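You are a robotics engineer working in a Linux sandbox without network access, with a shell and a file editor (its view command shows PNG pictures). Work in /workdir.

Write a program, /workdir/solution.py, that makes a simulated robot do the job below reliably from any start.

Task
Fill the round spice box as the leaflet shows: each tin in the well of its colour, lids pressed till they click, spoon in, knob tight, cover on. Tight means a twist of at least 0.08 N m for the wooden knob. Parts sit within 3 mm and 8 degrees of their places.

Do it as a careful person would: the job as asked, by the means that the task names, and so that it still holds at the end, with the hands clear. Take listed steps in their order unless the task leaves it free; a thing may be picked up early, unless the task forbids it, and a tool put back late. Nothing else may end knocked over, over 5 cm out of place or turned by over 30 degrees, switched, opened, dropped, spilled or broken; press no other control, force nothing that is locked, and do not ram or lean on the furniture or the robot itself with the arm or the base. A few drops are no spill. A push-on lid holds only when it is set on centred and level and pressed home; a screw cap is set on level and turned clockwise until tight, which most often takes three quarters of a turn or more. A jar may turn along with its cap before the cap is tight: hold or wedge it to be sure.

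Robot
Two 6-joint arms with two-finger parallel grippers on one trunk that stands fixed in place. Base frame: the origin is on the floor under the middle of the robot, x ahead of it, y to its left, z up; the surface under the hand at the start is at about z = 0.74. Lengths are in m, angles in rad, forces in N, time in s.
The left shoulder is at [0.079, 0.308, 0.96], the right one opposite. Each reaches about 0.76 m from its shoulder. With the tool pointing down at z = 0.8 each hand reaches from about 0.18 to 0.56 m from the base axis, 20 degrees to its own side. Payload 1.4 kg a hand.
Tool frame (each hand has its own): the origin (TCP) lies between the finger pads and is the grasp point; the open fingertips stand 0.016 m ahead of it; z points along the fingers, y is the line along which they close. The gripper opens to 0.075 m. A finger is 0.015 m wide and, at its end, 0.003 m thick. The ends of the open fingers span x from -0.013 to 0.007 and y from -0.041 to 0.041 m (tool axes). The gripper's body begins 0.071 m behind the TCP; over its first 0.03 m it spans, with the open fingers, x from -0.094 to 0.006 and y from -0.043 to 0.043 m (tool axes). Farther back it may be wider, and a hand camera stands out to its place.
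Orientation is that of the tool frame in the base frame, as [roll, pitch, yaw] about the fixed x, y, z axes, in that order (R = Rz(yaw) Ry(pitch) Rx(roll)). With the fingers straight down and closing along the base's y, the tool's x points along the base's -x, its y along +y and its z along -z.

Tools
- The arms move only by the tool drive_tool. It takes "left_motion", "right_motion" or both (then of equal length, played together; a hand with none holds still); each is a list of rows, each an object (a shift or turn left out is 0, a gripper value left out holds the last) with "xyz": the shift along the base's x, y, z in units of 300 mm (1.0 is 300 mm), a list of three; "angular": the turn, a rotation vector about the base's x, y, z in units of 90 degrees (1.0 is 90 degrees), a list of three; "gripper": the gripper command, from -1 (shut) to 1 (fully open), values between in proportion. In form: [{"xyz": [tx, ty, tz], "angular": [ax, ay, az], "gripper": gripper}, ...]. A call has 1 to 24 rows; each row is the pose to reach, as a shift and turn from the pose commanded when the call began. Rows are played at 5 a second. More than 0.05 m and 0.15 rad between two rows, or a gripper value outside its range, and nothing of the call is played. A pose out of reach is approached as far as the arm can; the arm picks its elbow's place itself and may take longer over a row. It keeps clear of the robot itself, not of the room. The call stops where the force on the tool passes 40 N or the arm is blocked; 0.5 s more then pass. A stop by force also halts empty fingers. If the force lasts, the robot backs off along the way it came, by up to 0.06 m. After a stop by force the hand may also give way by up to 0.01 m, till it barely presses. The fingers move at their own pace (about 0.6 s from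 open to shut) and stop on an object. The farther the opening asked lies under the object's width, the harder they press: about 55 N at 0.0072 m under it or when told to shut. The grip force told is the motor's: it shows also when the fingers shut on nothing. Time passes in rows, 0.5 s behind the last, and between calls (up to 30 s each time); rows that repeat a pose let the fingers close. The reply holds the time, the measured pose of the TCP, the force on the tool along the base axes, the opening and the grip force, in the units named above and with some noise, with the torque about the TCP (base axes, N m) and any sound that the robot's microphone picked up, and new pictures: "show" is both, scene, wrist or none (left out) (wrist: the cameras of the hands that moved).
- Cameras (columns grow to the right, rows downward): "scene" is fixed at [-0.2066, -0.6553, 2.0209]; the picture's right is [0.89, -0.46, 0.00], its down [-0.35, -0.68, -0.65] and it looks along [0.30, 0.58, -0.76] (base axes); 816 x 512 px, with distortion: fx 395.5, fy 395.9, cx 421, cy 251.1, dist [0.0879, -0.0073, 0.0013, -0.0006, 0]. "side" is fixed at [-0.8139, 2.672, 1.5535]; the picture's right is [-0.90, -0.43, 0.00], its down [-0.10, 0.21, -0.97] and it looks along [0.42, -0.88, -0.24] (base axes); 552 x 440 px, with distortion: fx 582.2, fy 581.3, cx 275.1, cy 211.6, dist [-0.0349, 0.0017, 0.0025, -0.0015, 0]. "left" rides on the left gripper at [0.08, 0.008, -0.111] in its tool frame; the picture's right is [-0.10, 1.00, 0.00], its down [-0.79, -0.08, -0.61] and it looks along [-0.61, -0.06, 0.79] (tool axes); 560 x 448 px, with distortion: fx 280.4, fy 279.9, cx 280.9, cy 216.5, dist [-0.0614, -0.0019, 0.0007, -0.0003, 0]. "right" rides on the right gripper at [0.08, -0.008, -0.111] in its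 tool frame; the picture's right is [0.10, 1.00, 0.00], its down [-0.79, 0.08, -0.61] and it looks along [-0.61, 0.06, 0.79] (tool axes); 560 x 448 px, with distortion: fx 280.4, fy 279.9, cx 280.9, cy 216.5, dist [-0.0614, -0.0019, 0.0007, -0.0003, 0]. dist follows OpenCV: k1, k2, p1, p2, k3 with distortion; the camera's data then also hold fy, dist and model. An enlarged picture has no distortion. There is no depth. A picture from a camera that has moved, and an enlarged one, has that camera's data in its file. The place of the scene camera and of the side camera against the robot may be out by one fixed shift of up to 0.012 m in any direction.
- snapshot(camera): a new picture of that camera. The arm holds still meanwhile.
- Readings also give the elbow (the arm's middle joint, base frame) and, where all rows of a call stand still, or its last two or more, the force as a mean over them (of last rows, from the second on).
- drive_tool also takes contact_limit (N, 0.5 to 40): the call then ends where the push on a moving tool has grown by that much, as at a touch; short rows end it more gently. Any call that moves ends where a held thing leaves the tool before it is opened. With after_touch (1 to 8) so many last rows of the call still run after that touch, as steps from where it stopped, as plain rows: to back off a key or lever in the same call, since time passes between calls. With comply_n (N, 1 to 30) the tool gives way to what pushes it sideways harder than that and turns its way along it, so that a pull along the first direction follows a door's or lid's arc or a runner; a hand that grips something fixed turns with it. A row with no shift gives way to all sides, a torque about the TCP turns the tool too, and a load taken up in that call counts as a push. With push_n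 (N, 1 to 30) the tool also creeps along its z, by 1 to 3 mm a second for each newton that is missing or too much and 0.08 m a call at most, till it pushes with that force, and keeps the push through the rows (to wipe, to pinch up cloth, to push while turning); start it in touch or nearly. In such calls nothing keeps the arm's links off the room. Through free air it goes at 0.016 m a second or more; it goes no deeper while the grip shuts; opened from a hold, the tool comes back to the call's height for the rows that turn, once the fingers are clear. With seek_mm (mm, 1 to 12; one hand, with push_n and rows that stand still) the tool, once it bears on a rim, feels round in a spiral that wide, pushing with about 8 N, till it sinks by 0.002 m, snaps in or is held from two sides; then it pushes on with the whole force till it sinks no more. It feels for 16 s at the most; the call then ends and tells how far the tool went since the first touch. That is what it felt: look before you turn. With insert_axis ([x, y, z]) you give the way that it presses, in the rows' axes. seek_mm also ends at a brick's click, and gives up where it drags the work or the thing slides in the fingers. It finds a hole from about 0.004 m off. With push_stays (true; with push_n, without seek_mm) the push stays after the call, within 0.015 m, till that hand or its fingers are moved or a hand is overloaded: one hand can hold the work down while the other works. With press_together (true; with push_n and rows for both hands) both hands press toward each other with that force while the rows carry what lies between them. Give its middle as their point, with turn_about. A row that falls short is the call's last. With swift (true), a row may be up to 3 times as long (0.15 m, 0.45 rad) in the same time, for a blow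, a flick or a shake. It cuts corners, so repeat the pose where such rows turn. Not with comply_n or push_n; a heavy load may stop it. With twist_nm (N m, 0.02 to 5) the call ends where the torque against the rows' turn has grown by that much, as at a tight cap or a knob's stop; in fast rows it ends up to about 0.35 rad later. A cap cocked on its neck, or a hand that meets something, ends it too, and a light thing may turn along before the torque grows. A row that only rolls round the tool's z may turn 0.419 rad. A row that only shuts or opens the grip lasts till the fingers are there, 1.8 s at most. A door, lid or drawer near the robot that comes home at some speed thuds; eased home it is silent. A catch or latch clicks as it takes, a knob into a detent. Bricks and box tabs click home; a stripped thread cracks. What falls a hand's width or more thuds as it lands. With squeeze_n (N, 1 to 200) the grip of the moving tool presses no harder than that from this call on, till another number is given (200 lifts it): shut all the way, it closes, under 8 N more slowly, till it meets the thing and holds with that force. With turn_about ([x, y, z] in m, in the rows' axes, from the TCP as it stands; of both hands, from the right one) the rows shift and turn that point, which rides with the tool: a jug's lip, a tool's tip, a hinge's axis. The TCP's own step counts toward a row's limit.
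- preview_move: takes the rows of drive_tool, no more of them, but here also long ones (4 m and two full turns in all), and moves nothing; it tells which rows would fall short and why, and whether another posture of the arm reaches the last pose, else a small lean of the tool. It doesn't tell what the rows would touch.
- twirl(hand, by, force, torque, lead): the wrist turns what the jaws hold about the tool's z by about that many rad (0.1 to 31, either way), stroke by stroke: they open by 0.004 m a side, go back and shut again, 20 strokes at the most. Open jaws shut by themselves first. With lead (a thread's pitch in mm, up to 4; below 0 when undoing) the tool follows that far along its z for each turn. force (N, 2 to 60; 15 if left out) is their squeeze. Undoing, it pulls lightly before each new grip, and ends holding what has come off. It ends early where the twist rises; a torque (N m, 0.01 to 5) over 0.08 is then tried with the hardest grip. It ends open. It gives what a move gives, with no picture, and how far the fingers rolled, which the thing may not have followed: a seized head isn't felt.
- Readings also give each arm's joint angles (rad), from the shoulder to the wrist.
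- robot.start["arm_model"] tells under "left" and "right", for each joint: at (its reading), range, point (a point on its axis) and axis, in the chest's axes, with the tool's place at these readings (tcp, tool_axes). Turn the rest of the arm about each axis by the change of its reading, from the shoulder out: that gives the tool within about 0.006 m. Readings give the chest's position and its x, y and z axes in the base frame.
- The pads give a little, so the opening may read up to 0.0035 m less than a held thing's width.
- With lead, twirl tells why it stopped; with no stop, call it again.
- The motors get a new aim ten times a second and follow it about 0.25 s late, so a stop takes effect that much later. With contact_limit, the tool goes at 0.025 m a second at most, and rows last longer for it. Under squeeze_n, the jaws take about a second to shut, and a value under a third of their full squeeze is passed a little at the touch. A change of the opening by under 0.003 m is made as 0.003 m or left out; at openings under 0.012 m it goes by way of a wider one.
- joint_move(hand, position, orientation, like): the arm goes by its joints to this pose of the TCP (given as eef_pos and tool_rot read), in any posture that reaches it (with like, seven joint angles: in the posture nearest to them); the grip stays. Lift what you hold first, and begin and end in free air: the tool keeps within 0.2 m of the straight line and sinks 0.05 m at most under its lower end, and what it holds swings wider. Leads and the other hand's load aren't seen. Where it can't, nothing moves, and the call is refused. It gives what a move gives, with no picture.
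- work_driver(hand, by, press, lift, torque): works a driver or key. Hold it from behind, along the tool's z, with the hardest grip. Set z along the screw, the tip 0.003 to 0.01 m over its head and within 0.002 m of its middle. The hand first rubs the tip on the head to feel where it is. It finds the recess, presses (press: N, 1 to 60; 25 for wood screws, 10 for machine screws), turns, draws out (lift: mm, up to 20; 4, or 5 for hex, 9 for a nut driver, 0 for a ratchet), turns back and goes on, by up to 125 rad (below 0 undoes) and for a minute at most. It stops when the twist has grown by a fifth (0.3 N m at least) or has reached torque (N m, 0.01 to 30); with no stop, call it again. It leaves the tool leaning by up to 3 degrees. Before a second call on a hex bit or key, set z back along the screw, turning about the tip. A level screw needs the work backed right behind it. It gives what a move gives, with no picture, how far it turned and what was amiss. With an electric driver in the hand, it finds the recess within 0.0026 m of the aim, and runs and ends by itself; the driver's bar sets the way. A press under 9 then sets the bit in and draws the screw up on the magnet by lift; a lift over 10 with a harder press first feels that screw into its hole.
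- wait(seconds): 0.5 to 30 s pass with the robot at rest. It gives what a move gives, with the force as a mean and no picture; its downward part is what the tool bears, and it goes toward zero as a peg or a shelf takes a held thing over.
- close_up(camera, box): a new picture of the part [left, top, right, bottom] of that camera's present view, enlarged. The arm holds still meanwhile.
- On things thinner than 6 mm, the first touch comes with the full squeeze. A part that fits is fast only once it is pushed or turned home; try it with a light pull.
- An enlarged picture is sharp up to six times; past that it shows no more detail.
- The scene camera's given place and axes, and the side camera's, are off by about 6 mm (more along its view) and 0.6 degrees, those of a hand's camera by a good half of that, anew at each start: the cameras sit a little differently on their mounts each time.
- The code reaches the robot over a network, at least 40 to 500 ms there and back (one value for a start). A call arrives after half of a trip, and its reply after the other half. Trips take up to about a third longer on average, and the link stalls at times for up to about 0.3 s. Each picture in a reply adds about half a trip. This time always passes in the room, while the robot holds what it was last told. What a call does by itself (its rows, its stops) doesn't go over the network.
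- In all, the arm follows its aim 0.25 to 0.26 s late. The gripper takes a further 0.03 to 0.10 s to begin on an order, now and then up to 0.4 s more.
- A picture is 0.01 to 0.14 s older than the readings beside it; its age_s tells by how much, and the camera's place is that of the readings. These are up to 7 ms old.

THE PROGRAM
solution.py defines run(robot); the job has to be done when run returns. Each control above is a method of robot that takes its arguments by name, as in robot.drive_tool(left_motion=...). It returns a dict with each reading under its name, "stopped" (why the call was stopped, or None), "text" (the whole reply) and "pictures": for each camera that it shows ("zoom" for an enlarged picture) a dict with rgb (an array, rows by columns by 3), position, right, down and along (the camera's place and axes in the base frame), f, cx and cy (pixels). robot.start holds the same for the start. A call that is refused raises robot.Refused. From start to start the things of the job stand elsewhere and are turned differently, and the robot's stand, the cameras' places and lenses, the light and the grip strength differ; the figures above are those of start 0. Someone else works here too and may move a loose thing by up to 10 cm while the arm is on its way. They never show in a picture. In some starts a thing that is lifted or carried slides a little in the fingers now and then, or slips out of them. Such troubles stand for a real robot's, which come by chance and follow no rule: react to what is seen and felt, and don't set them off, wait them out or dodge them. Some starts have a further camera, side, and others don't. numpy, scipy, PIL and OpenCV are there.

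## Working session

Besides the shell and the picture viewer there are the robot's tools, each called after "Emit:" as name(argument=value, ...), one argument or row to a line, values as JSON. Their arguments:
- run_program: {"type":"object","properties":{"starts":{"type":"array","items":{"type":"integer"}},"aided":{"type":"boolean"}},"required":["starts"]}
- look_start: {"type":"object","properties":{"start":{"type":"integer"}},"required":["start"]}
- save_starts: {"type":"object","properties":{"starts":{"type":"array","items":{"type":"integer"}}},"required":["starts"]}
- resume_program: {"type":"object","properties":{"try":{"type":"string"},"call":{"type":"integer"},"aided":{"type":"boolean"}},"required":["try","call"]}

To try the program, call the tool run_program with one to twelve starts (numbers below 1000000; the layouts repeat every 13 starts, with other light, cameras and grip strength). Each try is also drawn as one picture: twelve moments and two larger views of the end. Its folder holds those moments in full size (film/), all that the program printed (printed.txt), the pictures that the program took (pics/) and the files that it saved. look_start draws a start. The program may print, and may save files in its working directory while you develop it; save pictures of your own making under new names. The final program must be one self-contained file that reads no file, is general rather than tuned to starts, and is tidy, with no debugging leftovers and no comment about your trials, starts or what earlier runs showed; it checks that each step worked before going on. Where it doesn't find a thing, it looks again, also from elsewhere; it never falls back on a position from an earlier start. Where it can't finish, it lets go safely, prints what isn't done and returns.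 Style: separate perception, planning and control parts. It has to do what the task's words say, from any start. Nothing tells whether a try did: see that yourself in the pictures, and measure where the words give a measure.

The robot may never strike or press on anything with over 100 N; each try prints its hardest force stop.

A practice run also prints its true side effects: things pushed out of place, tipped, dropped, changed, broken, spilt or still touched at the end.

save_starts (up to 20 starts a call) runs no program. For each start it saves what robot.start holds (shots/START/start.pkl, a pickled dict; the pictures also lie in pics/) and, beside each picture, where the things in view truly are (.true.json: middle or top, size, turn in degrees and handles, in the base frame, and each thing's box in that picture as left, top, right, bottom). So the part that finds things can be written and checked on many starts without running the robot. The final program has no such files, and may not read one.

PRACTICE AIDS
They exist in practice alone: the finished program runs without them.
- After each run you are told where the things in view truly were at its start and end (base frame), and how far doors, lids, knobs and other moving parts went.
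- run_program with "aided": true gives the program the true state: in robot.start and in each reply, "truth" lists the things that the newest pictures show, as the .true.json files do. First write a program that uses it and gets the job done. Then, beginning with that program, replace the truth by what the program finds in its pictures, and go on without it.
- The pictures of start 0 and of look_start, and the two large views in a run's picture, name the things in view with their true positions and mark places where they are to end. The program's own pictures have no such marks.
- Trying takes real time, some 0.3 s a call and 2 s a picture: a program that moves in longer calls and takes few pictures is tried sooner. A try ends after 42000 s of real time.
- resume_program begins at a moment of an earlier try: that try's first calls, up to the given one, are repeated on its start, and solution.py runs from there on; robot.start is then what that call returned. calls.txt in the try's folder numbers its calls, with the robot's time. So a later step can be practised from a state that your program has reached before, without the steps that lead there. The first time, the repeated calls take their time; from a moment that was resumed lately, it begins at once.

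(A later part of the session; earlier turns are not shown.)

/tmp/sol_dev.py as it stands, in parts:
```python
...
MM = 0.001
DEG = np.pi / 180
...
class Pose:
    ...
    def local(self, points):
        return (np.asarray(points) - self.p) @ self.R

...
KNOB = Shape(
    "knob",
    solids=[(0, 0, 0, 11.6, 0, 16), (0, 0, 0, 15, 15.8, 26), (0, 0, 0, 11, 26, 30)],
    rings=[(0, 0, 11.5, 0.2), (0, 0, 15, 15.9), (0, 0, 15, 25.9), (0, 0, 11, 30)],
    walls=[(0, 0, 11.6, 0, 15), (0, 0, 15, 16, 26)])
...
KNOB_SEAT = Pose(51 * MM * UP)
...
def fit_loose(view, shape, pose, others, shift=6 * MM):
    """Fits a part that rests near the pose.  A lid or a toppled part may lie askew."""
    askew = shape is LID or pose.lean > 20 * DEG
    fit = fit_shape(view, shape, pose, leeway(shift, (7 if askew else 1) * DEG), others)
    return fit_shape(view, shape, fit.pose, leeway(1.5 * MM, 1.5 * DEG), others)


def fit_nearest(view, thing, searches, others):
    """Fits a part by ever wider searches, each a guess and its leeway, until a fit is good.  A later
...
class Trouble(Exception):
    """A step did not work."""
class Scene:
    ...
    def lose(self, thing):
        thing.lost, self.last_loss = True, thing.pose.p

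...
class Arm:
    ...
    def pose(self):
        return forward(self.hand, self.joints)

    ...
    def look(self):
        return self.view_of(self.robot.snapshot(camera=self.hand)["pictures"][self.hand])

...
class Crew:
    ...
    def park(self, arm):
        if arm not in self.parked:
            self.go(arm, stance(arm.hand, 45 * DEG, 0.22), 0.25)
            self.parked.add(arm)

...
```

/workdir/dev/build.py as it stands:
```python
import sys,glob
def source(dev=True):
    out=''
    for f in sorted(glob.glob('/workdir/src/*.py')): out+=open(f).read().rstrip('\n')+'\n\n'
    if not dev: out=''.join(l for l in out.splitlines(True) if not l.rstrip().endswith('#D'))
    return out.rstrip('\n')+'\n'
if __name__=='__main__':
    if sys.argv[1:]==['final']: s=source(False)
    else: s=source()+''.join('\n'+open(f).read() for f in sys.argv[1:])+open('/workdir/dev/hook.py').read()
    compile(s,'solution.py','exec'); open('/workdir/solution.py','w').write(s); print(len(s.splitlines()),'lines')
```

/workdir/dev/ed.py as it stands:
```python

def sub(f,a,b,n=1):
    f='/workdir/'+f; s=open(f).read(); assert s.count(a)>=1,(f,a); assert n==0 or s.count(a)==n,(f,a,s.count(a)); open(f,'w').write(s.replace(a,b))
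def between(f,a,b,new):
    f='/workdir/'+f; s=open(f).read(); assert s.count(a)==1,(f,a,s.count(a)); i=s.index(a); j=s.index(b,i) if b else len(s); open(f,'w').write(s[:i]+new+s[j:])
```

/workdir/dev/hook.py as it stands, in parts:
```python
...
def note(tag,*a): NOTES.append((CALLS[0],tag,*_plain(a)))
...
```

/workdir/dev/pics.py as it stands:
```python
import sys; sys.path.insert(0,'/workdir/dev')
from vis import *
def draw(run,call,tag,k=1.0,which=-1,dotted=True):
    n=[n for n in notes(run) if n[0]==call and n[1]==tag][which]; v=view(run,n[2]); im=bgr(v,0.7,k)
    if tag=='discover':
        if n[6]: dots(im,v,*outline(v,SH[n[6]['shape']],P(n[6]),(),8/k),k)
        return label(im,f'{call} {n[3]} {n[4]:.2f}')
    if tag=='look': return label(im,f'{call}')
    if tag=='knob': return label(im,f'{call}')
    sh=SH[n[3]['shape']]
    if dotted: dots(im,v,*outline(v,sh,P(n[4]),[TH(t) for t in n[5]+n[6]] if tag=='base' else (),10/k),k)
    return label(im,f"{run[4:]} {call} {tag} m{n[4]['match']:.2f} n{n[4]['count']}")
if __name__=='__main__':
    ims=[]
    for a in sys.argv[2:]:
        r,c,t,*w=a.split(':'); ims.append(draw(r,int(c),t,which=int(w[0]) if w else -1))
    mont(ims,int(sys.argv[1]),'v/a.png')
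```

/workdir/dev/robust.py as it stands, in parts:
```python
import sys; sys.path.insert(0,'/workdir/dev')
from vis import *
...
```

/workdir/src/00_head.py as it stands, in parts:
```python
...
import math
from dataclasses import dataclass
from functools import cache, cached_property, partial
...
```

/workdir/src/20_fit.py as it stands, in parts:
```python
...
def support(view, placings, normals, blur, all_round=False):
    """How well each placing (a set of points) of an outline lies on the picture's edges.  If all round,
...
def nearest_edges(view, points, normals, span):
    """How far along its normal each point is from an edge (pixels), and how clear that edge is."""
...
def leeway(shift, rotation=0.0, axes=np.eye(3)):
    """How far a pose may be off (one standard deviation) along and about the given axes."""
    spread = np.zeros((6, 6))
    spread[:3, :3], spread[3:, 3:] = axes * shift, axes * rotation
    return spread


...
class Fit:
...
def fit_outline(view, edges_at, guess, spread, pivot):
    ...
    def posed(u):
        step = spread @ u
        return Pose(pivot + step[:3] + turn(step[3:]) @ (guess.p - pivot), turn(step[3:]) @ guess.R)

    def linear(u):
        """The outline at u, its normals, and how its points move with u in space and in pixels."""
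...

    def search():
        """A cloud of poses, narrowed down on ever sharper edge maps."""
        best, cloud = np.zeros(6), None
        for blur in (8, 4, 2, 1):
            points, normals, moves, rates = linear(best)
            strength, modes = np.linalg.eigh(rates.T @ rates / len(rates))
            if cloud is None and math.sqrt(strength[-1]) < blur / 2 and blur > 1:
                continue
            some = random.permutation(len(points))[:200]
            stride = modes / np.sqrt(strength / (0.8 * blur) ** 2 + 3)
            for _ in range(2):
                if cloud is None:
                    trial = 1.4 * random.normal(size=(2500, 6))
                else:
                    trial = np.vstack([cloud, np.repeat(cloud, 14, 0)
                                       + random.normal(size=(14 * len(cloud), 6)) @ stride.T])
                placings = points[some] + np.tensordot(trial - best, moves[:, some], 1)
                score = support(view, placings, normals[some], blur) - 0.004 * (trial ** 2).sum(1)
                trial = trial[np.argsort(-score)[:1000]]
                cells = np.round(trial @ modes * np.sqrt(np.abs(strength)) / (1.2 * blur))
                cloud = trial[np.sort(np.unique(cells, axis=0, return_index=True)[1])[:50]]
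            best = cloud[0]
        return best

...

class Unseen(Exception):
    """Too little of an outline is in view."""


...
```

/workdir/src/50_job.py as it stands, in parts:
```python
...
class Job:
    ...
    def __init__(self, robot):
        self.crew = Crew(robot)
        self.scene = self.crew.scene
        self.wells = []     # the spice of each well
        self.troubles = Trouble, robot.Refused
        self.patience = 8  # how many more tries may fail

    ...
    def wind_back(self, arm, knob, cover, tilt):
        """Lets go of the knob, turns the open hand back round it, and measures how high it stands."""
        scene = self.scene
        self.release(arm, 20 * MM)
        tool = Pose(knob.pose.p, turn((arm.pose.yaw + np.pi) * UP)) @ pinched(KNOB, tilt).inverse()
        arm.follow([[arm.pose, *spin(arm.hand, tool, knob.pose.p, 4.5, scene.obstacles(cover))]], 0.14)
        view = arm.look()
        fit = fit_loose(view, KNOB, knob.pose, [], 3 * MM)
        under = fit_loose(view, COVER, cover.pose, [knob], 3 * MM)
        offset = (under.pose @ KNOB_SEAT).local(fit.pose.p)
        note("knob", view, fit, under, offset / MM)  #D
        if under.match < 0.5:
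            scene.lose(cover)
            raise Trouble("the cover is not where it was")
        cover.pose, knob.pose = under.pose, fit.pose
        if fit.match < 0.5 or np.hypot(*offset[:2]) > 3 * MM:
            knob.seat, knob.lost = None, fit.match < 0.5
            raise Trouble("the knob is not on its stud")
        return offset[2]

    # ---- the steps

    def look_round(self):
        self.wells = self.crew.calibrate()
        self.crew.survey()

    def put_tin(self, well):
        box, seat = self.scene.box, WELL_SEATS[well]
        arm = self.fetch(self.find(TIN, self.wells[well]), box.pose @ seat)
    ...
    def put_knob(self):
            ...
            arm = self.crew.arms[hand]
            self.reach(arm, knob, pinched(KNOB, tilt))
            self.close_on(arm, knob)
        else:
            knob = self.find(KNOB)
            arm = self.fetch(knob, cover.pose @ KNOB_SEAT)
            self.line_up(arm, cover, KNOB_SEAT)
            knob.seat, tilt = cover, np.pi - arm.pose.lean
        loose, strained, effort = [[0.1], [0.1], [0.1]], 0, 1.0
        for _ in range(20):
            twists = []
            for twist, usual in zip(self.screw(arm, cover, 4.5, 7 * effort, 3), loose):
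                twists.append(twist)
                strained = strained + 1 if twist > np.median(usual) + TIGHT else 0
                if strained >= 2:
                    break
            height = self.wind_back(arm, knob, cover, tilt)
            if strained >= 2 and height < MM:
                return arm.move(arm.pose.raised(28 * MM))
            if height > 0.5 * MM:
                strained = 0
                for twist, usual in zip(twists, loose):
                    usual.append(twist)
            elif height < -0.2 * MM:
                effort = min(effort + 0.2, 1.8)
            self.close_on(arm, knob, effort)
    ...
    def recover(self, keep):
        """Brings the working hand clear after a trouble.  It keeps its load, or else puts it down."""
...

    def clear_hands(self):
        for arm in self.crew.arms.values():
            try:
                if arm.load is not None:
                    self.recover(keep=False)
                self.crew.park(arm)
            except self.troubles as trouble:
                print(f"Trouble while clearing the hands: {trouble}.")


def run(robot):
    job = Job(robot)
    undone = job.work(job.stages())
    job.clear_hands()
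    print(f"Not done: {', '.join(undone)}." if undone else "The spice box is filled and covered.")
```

```bash
cd /workdir && cp /tmp/20_fit.bak src/20_fit.py; python - <<'E'
import sys; sys.path.insert(0,'/workdir/dev')
from ed import *
between('src/20_fit.py','    def search():','class Unseen','''    def search(blurs):
        """A cloud of unlike poses, narrowed down on ever sharper edge maps."""
        best, cloud = np.zeros(6), None
        for blur in blurs:
            points, normals, moves, rates = linear(best)
            strength, modes = np.linalg.eigh(rates.T @ rates / len(rates))
            if cloud is None and math.sqrt(strength[-1]) < blur / 2 and blur > 1:
                continue
            some = random.permutation(len(points))[:200]
            stride = modes / np.sqrt(strength / (0.8 * blur) ** 2 + 3)
            for grain in (0.8 * blur, 0.5 * blur):
                if cloud is None:
                    trial = 1.4 * random.normal(size=(2500, 6))
                else:
                    trial = np.vstack([cloud, np.repeat(cloud, 14, 0)
                                       + random.normal(size=(14 * len(cloud), 6)) @ stride.T])
                placings = points[some] + np.tensordot(trial - best, moves[:, some], 1)
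                score = support(view, placings, normals[some], blur) - 0.004 * (trial ** 2).sum(1)
                trial = trial[np.argsort(-score)[:1000]]
                cells = np.round(trial @ modes * np.sqrt(np.abs(strength)) / grain)
                cloud = trial[np.sort(np.unique(cells, axis=0, return_index=True)[1])[:50]]
            best = cloud[0]
        return best

    def refine(u):
        for span in (3, 2, 1.5):
            points, normals, _, rates = linear(u)
            offset, clear = nearest_edges(view, points, normals, span)
            step = np.zeros(6)
            for width in (span, 0.6 * span, 0.9):
                weight = clear / (1 + ((offset - rates @ step) / width) ** 2) ** 2
                normal = rates.T @ (rates * weight[:, None]) + np.eye(6)
                step = np.linalg.solve(normal, rates.T @ (weight * offset) - u)
            u = u + step
        return Fit(posed(u), np.mean(clear * (np.abs(offset - rates @ step) < 1.0)), len(points))

    fits = [Fit(guess)]
    for blurs in (8, 4, 2, 1), (2, 1), ():
        with suppress(Unseen):
            fits.append(refine(search(blurs)))
    return max(fits, key=lambda fit: fit.match * fit.count ** 0.3)


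''')
sub('src/00_head.py','from dataclasses','from contextlib import suppress\nfrom dataclasses')
E
python dev/robust.py
```

```text
023_start8 knob 0.001 best 0.79 bad 0 [] 0.22s
023_start8 knob 0.003 best 0.80 bad 1 [0.59] 0.21s
023_start2 knob 0.001 best 0.78 bad 0 [] 0.21s
023_start2 knob 0.003 best 0.78 bad 0 [] 0.21s
023_start8 182 cover best 0.90 bad 0 [] 0.10s
023_start2 97 cover best 0.89 bad 0 [] 0.10s
023_start2 234 box best 0.73 bad 0 [] 0.11s
023_start2 247 box best 0.76 bad 0 [] 0.11s
019_start0 102 box best 0.87 bad 0 [] 0.12s
019_start0 200 box best 0.62 bad 0 [] 0.13s
019_start0 276 box best 0.66 bad 0 [] 0.12s
019_start0 389 box best 0.65 bad 0 [] 0.15s
019_start0 470 box best 0.74 bad 0 [] 0.15s
023_start2 229 inspect best 0.70 bad 0 [] 0.19s
023_start2 82 inspect best 0.87 bad 0 [] 0.10s
023_start8 177 inspect best 0.94 bad 0 [] 0.14s
1
```

```bash
cd /workdir && python - <<'E'
import sys; sys.path.insert(0,'/workdir/dev')
from ed import *
between('src/50_job.py','''        view = arm.look()
        fit = fit_loose(view, KNOB''','    # ---- the steps','''        view = arm.look()
        fit = fit_loose(view, KNOB, knob.pose, [], 3 * MM)
        under = fit_nearest(view, cover, [(cover.pose, leeway(k * MM, DEG)) for k in (1.5, 4, 8)], [knob])
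        offset = (under.pose @ KNOB_SEAT).local(fit.pose.p)
        note("knob", view, fit, under, offset / MM)  #D
        if under.match < 0.5:
            scene.lose(cover)
            raise Trouble("the cover is not where it was")
        cover.pose, knob.pose = under.pose, fit.pose
        if fit.match < 0.5 or np.hypot(*offset[:2]) > 7 * MM:
            knob.seat, knob.lost = None, fit.match < 0.5
            raise Trouble("the knob is not on its stud")
        return offset[2]

''')
sub('src/50_job.py','''        loose, strained, effort = [[0.1], [0.1], [0.1]], 0, 1.0
        for _ in range(20):
''','''        loose, strained, effort, height = [[0.1], [0.1], [0.1]], 0, 1.0, 0.0
        for _ in range(30):
''')
sub('src/50_job.py','''            height = self.wind_back(arm, knob, cover, tilt)
''','''            before, height = height, self.wind_back(arm, knob, cover, tilt)
            if min(before, height) > 8.5 * MM:
                knob.seat = None
                raise Trouble("the knob does not catch on its stud")
''')
between('src/50_job.py','    def clear_hands(self):','def run(robot)','''    def clear_hands(self):
        for _ in range(3):
            try:
                self.recover(keep=False)
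                for arm in self.crew.arms.values():
                    self.crew.park(arm)
                return
            except self.troubles as trouble:
                print(f"Trouble while clearing the hands: {trouble}.")


''')
sub('src/50_job.py','self.patience = 8 ','self.patience = 10 ')
E
python dev/build.py
```

```text
2077 lines
```

Emit:
run_program(
  starts=[9,3,4,7],
)

```text
start 9: the program ran to its end; ended at 1033 s after 554 calls; force stops 0; side effects: none; picture: runs/024_start9/film.png
truly, at the start (base frame, m): round spice box middle [0.482, 0.093, 0.755], turned -93.0 degrees; turmeric tin middle [0.508, 0.467, 0.765], turned -90.0 degrees; chili tin middle [0.654, 0.575, 0.761], turned -132.0 degrees; salt tin middle [0.58, 0.414, 0.765], turned -113.0 degrees; mint tin middle [0.421, 0.471, 0.765], turned -8.0 degrees; cumin tin middle [0.736, 0.34, 0.761], turned -4.0 degrees; mustard tin middle [0.508, 0.385, 0.765], turned -90.0 degrees; coriander tin middle [0.6, 0.284, 0.765], turned 27.0 degrees; spice spoon middle [0.489, -0.33, 0.777], turned -90.0 degrees; glazed box cover middle [0.483, -0.156, 0.779], turned 170.0 degrees; clear lid middle [0.393, 0.315, 0.755], turned -18.0 degrees; clear lid middle [0.509, 0.295, 0.755], turned 116.0 degrees; clear lid middle [0.504, 0.58, 0.751], turned 12.0 degrees; clear lid middle [0.352, 0.385, 0.755], turned -90.0 degrees; clear lid middle [0.33, 0.224, 0.751], turned -76.0 degrees; clear lid middle [0.305, -0.233, 0.759], turned 23.0 degrees
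truly, at the end (base frame, m): round spice box middle [0.482, 0.093, 0.755], turned -93.0 degrees; turmeric tin middle [0.481, 0.093, 0.767], turned -104.0 degrees; chili tin middle [0.478, 0.035, 0.767], turned 92.0 degrees; salt tin middle [0.53, 0.061, 0.767], turned -166.0 degrees; mint tin middle [0.533, 0.119, 0.767], turned -50.0 degrees; cumin tin middle [0.484, 0.151, 0.767], turned -43.0 degrees; mustard tin middle [0.433, 0.125, 0.767], turned -101.0 degrees; coriander tin middle [0.43, 0.066, 0.767], turned -4.0 degrees; spice spoon middle [0.406, 0.097, 0.775], turned -93.0 degrees; glazed box cover middle [0.481, 0.094, 0.793], turned 88.0 degrees; clear lid middle [0.484, 0.151, 0.794], turned -40.0 degrees; clear lid middle [0.53, 0.061, 0.794], turned 95.0 degrees; clear lid middle [0.43, 0.066, 0.794], turned -47.0 degrees; clear lid middle [0.478, 0.035, 0.794], turned -141.0 degrees; clear lid middle [0.533, 0.119, 0.794], turned -86.0 degrees; clear lid middle [0.433, 0.125, 0.794], turned 62.0 degrees
Trouble: the turmeric is not where it was.
The spice box is filled and covered.
calls 554 real s 1650 cpu 109

start 3: the program ran to its end; ended at 1223 s after 595 calls; force stops 0; side effects: none; picture: runs/024_start3/film.png
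truly, at the start (base frame, m): round spice box middle [0.448, -0.088, 0.755], turned -97.0 degrees; turmeric tin middle [0.458, 0.267, 0.765], turned -90.0 degrees; chili tin middle [0.649, 0.243, 0.761], turned 134.0 degrees; salt tin middle [0.522, 0.27, 0.765], turned -177.0 degrees; mint tin middle [0.382, 0.377, 0.761], turned 137.0 degrees; cumin tin middle [0.536, 0.185, 0.765], turned -90.0 degrees; mustard tin middle [0.458, 0.185, 0.765], turned -90.0 degrees; coriander tin middle [0.554, 0.109, 0.765], turned 9.0 degrees; spice spoon middle [0.443, -0.528, 0.777], turned -89.0 degrees; glazed box cover middle [0.481, -0.393, 0.779], turned -89.0 degrees; clear lid middle [0.382, 0.226, 0.755], turned -86.0 degrees; clear lid middle [0.229, 0.284, 0.751], turned -87.0 degrees; clear lid middle [0.511, 0.408, 0.751], turned -138.0 degrees; clear lid middle [0.258, -0.086, 0.751], turned -25.0 degrees; clear lid middle [0.257, 0.015, 0.751], turned -176.0 degrees; clear lid middle [0.259, -0.323, 0.759], turned -33.0 degrees
truly, at the end (base frame, m): round spice box middle [0.448, -0.088, 0.755], turned -97.0 degrees; turmeric tin middle [0.448, -0.089, 0.767], turned -140.0 degrees; chili tin middle [0.441, -0.146, 0.767], turned 38.0 degrees; salt tin middle [0.493, -0.123, 0.767], turned 127.0 degrees; mint tin middle [0.501, -0.066, 0.767], turned 110.0 degrees; cumin tin middle [0.454, -0.031, 0.767], turned -126.0 degrees; mustard tin middle [0.401, -0.054, 0.767], turned -80.0 degrees; coriander tin middle [0.394, -0.111, 0.767], turned 2.0 degrees; spice spoon middle [0.373, -0.079, 0.775], turned -95.0 degrees; glazed box cover middle [0.481, -0.393, 0.779], turned -89.0 degrees; clear lid middle [0.454, -0.031, 0.794], turned -114.0 degrees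; clear lid middle [0.441, -0.146, 0.794], turned -152.0 degrees; clear lid middle [0.394, -0.111, 0.794], turned 156.0 degrees; clear lid middle [0.448, -0.089, 0.794], turned -63.0 degrees; clear lid middle [0.501, -0.066, 0.794], turned 146.0 degrees; clear lid middle [0.493, -0.123, 0.794], turned 60.0 degrees
Trouble: the knob is not where it was.
Trouble: the knob is not on its stud.
Trouble: no knob is to be seen.
Trouble: the knob or its seat is out of reach.
Trouble: the knob or its seat is out of reach.
Trouble: the knob or its seat is out of reach.
Trouble: the knob or its seat is out of reach.
Trouble: the knob or its seat is out of reach.
Not done: the knob, the cover.
calls 595 real s 1836 cpu 418

start 4: the program ran to its end; ended at 1057 s after 526 calls; force stops 0; side effects: none; picture: runs/024_start4/film.png
truly, at the start (base frame, m): round spice box middle [0.435, 0.022, 0.755], turned -87.0 degrees; turmeric tin middle [0.455, 0.409, 0.765], turned -87.0 degrees; chili tin middle [0.447, 0.248, 0.765], turned 167.0 degrees; salt tin middle [0.373, 0.335, 0.765], turned -103.0 degrees; mint tin middle [0.551, 0.265, 0.765], turned -96.0 degrees; cumin tin middle [0.537, 0.331, 0.765], turned -87.0 degrees; mustard tin middle [0.459, 0.327, 0.765], turned -87.0 degrees; coriander tin middle [0.407, 0.56, 0.761], turned 117.0 degrees; spice spoon middle [0.432, -0.364, 0.777], turned -91.0 degrees; glazed box cover middle [0.474, -0.229, 0.779], turned -91.0 degrees; clear lid middle [0.63, 0.46, 0.751], turned 1.0 degrees; clear lid middle [0.271, -0.015, 0.751], turned 24.0 degrees; clear lid middle [0.543, 0.4, 0.755], turned -73.0 degrees; clear lid middle [0.232, 0.323, 0.753], turned 29.0 degrees; clear lid middle [0.281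, 0.094, 0.751], turned 75.0 degrees; clear lid middle [0.265, -0.16, 0.759], turned 179.0 degrees
truly, at the end (base frame, m): round spice box middle [0.435, 0.022, 0.755], turned -87.0 degrees; turmeric tin middle [0.435, 0.021, 0.767], turned -139.0 degrees; chili tin middle [0.439, -0.036, 0.767], turned 69.0 degrees; salt tin middle [0.487, -0.004, 0.767], turned -154.0 degrees; mint tin middle [0.483, 0.054, 0.767], turned -77.0 degrees; cumin tin middle [0.432, 0.079, 0.767], turned -147.0 degrees; mustard tin middle [0.383, 0.048, 0.767], turned -87.0 degrees; coriander tin middle [0.386, -0.01, 0.767], turned -60.0 degrees; spice spoon middle [0.36, 0.018, 0.775], turned -87.0 degrees; glazed box cover middle [0.435, 0.022, 0.793], turned -174.0 degrees; clear lid middle [0.383, 0.048, 0.794], turned -49.0 degrees; clear lid middle [0.435, 0.021, 0.794], turned 40.0 degrees; clear lid middle [0.439, -0.036, 0.794], turned -133.0 degrees; clear lid middle [0.432, 0.079, 0.794], turned 51.0 degrees; clear lid middle [0.483, 0.054, 0.794], turned 93.0 degrees; clear lid middle [0.487, -0.004, 0.794], turned -148.0 degrees
The spice box is filled and covered.
calls 526 real s 1658 cpu 109

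start 7: the program ran to its end; ended at 751 s after 454 calls; force stops 0; side effects: none; picture: runs/024_start7/film.png
truly, at the start (base frame, m): round spice box middle [0.519, 0.055, 0.755], turned -81.0 degrees; turmeric tin middle [0.508, 0.417, 0.765], turned -90.0 degrees; chili tin middle [0.486, 0.51, 0.761], turned 102.0 degrees; salt tin middle [0.435, 0.429, 0.765], turned -132.0 degrees; mint tin middle [0.337, 0.118, 0.761], turned -152.0 degrees; cumin tin middle [0.594, 0.319, 0.765], turned -161.0 degrees; mustard tin middle [0.508, 0.335, 0.765], turned -90.0 degrees; coriander tin middle [0.731, 0.327, 0.761], turned 152.0 degrees; spice spoon middle [0.479, -0.368, 0.777], turned -89.0 degrees; glazed box cover middle [0.517, -0.232, 0.779], turned -89.0 degrees; clear lid middle [0.371, 0.529, 0.751], turned -24.0 degrees; clear lid middle [0.43, 0.253, 0.755], turned -90.0 degrees; clear lid middle [0.352, 0.417, 0.755], turned -90.0 degrees; clear lid middle [0.506, 0.232, 0.755], turned -81.0 degrees; clear lid middle [0.358, 0.289, 0.755], turned -176.0 degrees; clear lid middle [0.288, -0.023, 0.751], turned -37.0 degrees
truly, at the end (base frame, m): round spice box middle [0.519, 0.055, 0.755], turned -81.0 degrees; turmeric tin middle [0.52, 0.054, 0.767], turned -142.0 degrees; chili tin middle [0.528, -0.002, 0.767], turned -25.0 degrees; salt tin middle [0.573, 0.035, 0.767], turned 166.0 degrees; mint tin middle [0.564, 0.091, 0.767], turned -124.0 degrees; cumin tin middle [0.51, 0.112, 0.767], turned 148.0 degrees; mustard tin middle [0.465, 0.075, 0.767], turned -92.0 degrees; coriander tin middle [0.475, 0.019, 0.767], turned 10.0 degrees; spice spoon middle [0.48, -0.369, 0.777], turned 23.0 degrees; glazed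 box cover middle [0.517, -0.233, 0.779], turned -89.0 degrees; clear lid middle [0.465, 0.075, 0.794], turned -95.0 degrees; clear lid middle [0.564, 0.091, 0.794], turned -100.0 degrees; clear lid middle [0.528, -0.002, 0.794], turned -140.0 degrees; clear lid middle [0.52, 0.054, 0.794], turned -102.0 degrees; clear lid middle [0.51, 0.112, 0.794], turned 163.0 degrees; clear lid middle [0.573, 0.035, 0.794], turned -8.0 degrees
Trouble: the fingers did not close on the spoon.
Trouble: the fingers did not close on the spoon.
Trouble: the fingers did not close on the spoon.
Trouble: the fingers did not close on the spoon.
Trouble: the fingers did not close on the spoon.
Trouble: the fingers did not close on the spoon.
Trouble: the fingers did not close on the spoon.
Trouble: the fingers did not close on the spoon.
Not done: the spoon, the knob, the cover.
calls 454 real s 1190 cpu 96
```

```bash
cd /workdir; python dev/log.py 024_start7 385 460 plan,inspect,held,seated,gripped,dipped,trouble,stopped | cut -c1-170 | tail -42; echo; python dev/log.py 024_start3 0 600 plan,inspect,held,seated,gripped,dipped,screw,knob,trouble,stopped | cut -c1-170 | grep -A60 "plan knob" | head -50; echo; python dev/log.py 024_start9 0 130 plan,inspect,gripped,trouble | cut -c1-170 | head
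```

```text
388 dipped [ 0.1 -0.3  1.5]
393 seated lid m 0.85 n 302 d [0.4 0.1 0.2] lean [-0.1 -0.1]
393 plan spoon [ 477.6 -368.7  745.9] right 15 None
396 inspect spoon holder m 0.92 n 91 d [1.7 1.9 0.9] lean [-0.9 -2. ]
396 inspect spoon m 0.81 n 74 d [-0.8  0.2  0.2] lean [-0.3  0.5]
399 gripped right w 3.4 pinch at [ 1.3  0.4 54.6] q [-9. 38. 93. 35. -3. -9.]
400 trouble the fingers did not close on the spoon
402 plan spoon [ 478.4 -366.6  747.1] right 15 None
404 inspect spoon holder m 0.91 n 95 d [-0.4  0.8 -1.5] lean [-1.1 -2. ]
404 inspect spoon m 0.44 n 75 d [-0.4 -0.5  0.2] lean [-0.6  1.5]
406 gripped right w 3.5 pinch at [ 1.1  1.7 52.1] q [ -9.  39.  92.  36.  -5. -20.]
407 trouble the fingers did not close on the spoon
409 plan spoon [ 477.6 -366.3  745.8] right 15 None
411 inspect spoon holder m 0.94 n 98 d [0.6 0.1 0.4] lean [-0.4 -2. ]
411 inspect spoon m 0.36 n 66 d [-0.1  0.2  0.1] lean [1.1 2. ]
413 gripped right w 3.4 pinch at [ 1.8 -1.6 53.6] q [-10.  40.  90.  39.  -7. -22.]
414 trouble the fingers did not close on the spoon
416 plan spoon [ 478.1 -365.9  746.3] right 15 None
418 inspect spoon holder m 0.91 n 100 d [-0.4 -0.3  0.1] lean [-0.6 -2.2]
418 inspect spoon m 0.38 n 76 d [-0.2  0.9 -0.2] lean [1.6 1.4]
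420 gripped right w 3.5 pinch at [ 1.5 -1.8 51.7] q [-10.  39.  91.  37.  -7. -20.]
421 trouble the fingers did not close on the spoon
423 plan spoon [ 477.5 -365.3  746.2] right 15 None
425 inspect spoon holder m 0.93 n 95 d [ 0.5 -1.   1.1] lean [-0.7 -2.4]
425 inspect spoon m 0.37 n 74 d [-0.2  0.1  0.1] lean [0.7 1.6]
427 gripped right w 3.5 pinch at [ 0.8 -0.1 52.8] q [ -9.  39.  91.  37.  -4. -14.]
428 trouble the fingers did not close on the spoon
430 plan spoon [ 477.9 -366.2  747.4] right 15 None
432 inspect spoon holder m 0.91 n 98 d [-0.2  0.6  0. ] lean [-0.6 -2.1]
432 inspect spoon m 0.35 n 73 d [ 0. -0. -0.] lean [0.6 1.9]
434 gripped right w 3.4 pinch at [ 1.2 -0.6 52.7] q [ -9.  39.  91.  38.  -3. -12.]
435 trouble the fingers did not close on the spoon
437 plan spoon [ 477.7 -365.6  747.4] right 15 None
439 inspect spoon holder m 0.92 n 96 d [-0.5 -0.6 -1.4] lean [-0.8 -1.8]
439 inspect spoon m 0.30 n 64 d [0.  0.2 0.1] lean [-1.4  2.2]
441 gripped right w 3.5 pinch at [ 0.4  1.1 50.3] q [ -8.  39.  91.  37.  -2. -15.]
442 trouble the fingers did not close on the spoon
444 plan spoon [ 477.2 -365.9  746.1] right 15 None
446 inspect spoon holder m 0.96 n 97 d [0.  1.2 0.6] lean [-0.8 -1.9]
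446 inspect spoon m 0.34 n 64 d [ 0.2 -0.4  0.2] lean [-2.4  2. ]
448 gripped right w 3.4 pinch at [ 1.5  2.  54.1] q [ -8.  39.  91.  39.  -5. -30.]
449 trouble the fingers did not close on the spoon

417 plan knob [ 339.4 -611.5  730.1] right 15 None
420 inspect knob m 0.58 n 154 d [-5.6  2.  14.4] lean [-2.2  1.5]
422 trouble the knob is not where it was
437 plan knob [ 340.1 -611.5  730.1] right 15 None
440 inspect knob m 0.68 n 142 d [-3.4 -1.7 -1. ] lean [-0.6  0. ]
444 gripped right w 28.6 pinch at [ 0.3  0.5 20.9] q [-48.  41. 100.  23.   1.   2.]
447 held knob m 0.62 n 124 d [-0.1  0.1  0.6] lean [-0.7 -0.9]
449 held knob m 0.61 n 133 d [-0.1 -0.1  0.2] lean [-1.  -0.3]
451 held knob m 0.60 n 133 d [-0.1  0.  -0.2] lean [-1.3  0.3]
453 held knob m 0.58 n 135 d [ 0.  -0.1  0.2] lean [-1.5 -0. ]
455 held knob m 0.62 n 132 d [-0.  -0.1  0.1] lean [-1.7 -0.2]
456 dipped [-2.8  0.7  3.6]
457 screw 7.0 0.03
458 screw 7.0 0.06
459 screw 7.0 0.08
464 knob 0.24 0.76 [ 2.5 -9.3 -5.1]
464 trouble the knob is not on its stud
559 trouble no knob is to be seen
588 trouble the knob or its seat is out of reach
589 trouble the knob or its seat is out of reach
590 trouble the knob or its seat is out of reach
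591 trouble the knob or its seat is out of reach
592 trouble the knob or its seat is out of reach

84 plan turmeric [495.9 486.8 743.8] left 15 None
87 inspect turmeric m 0.47 n 203 d [-25.5 -23.8 -15.5] lean [ 2.8 -1.3]
89 trouble the turmeric is not where it was
91 plan turmeric [460.9 458.6 744.3] left 15 None
93 inspect turmeric m 0.85 n 172 d [ 1.2 -1.4  1.1] lean [ 0.9 -0. ]
95 gripped left w 48.4 pinch at [ 1.  -1.7 34.8] q [21. 41. 92. 33.  7. 31.]
108 plan mint [410.4 484.3 745.4] left 15 None
111 inspect mint m 0.87 n 187 d [-3.6  1.9 -1.4] lean [1.  0.6]
113 gripped left w 48.7 pinch at [ 0.6 -1.8 34.4] q [ 27.  34. 105.  26.  -2.  -2.]
124 plan salt [569.4 436.6 742.4] left 15 None
```

```bash
cd /workdir && python dev/pics.py 3 024_start3:420:inspect 024_start3:440:inspect 024_start3:447:held 024_start3:455:held 024_start7:396:inspect 024_start7:404:inspect
```

```text
(no output)
```

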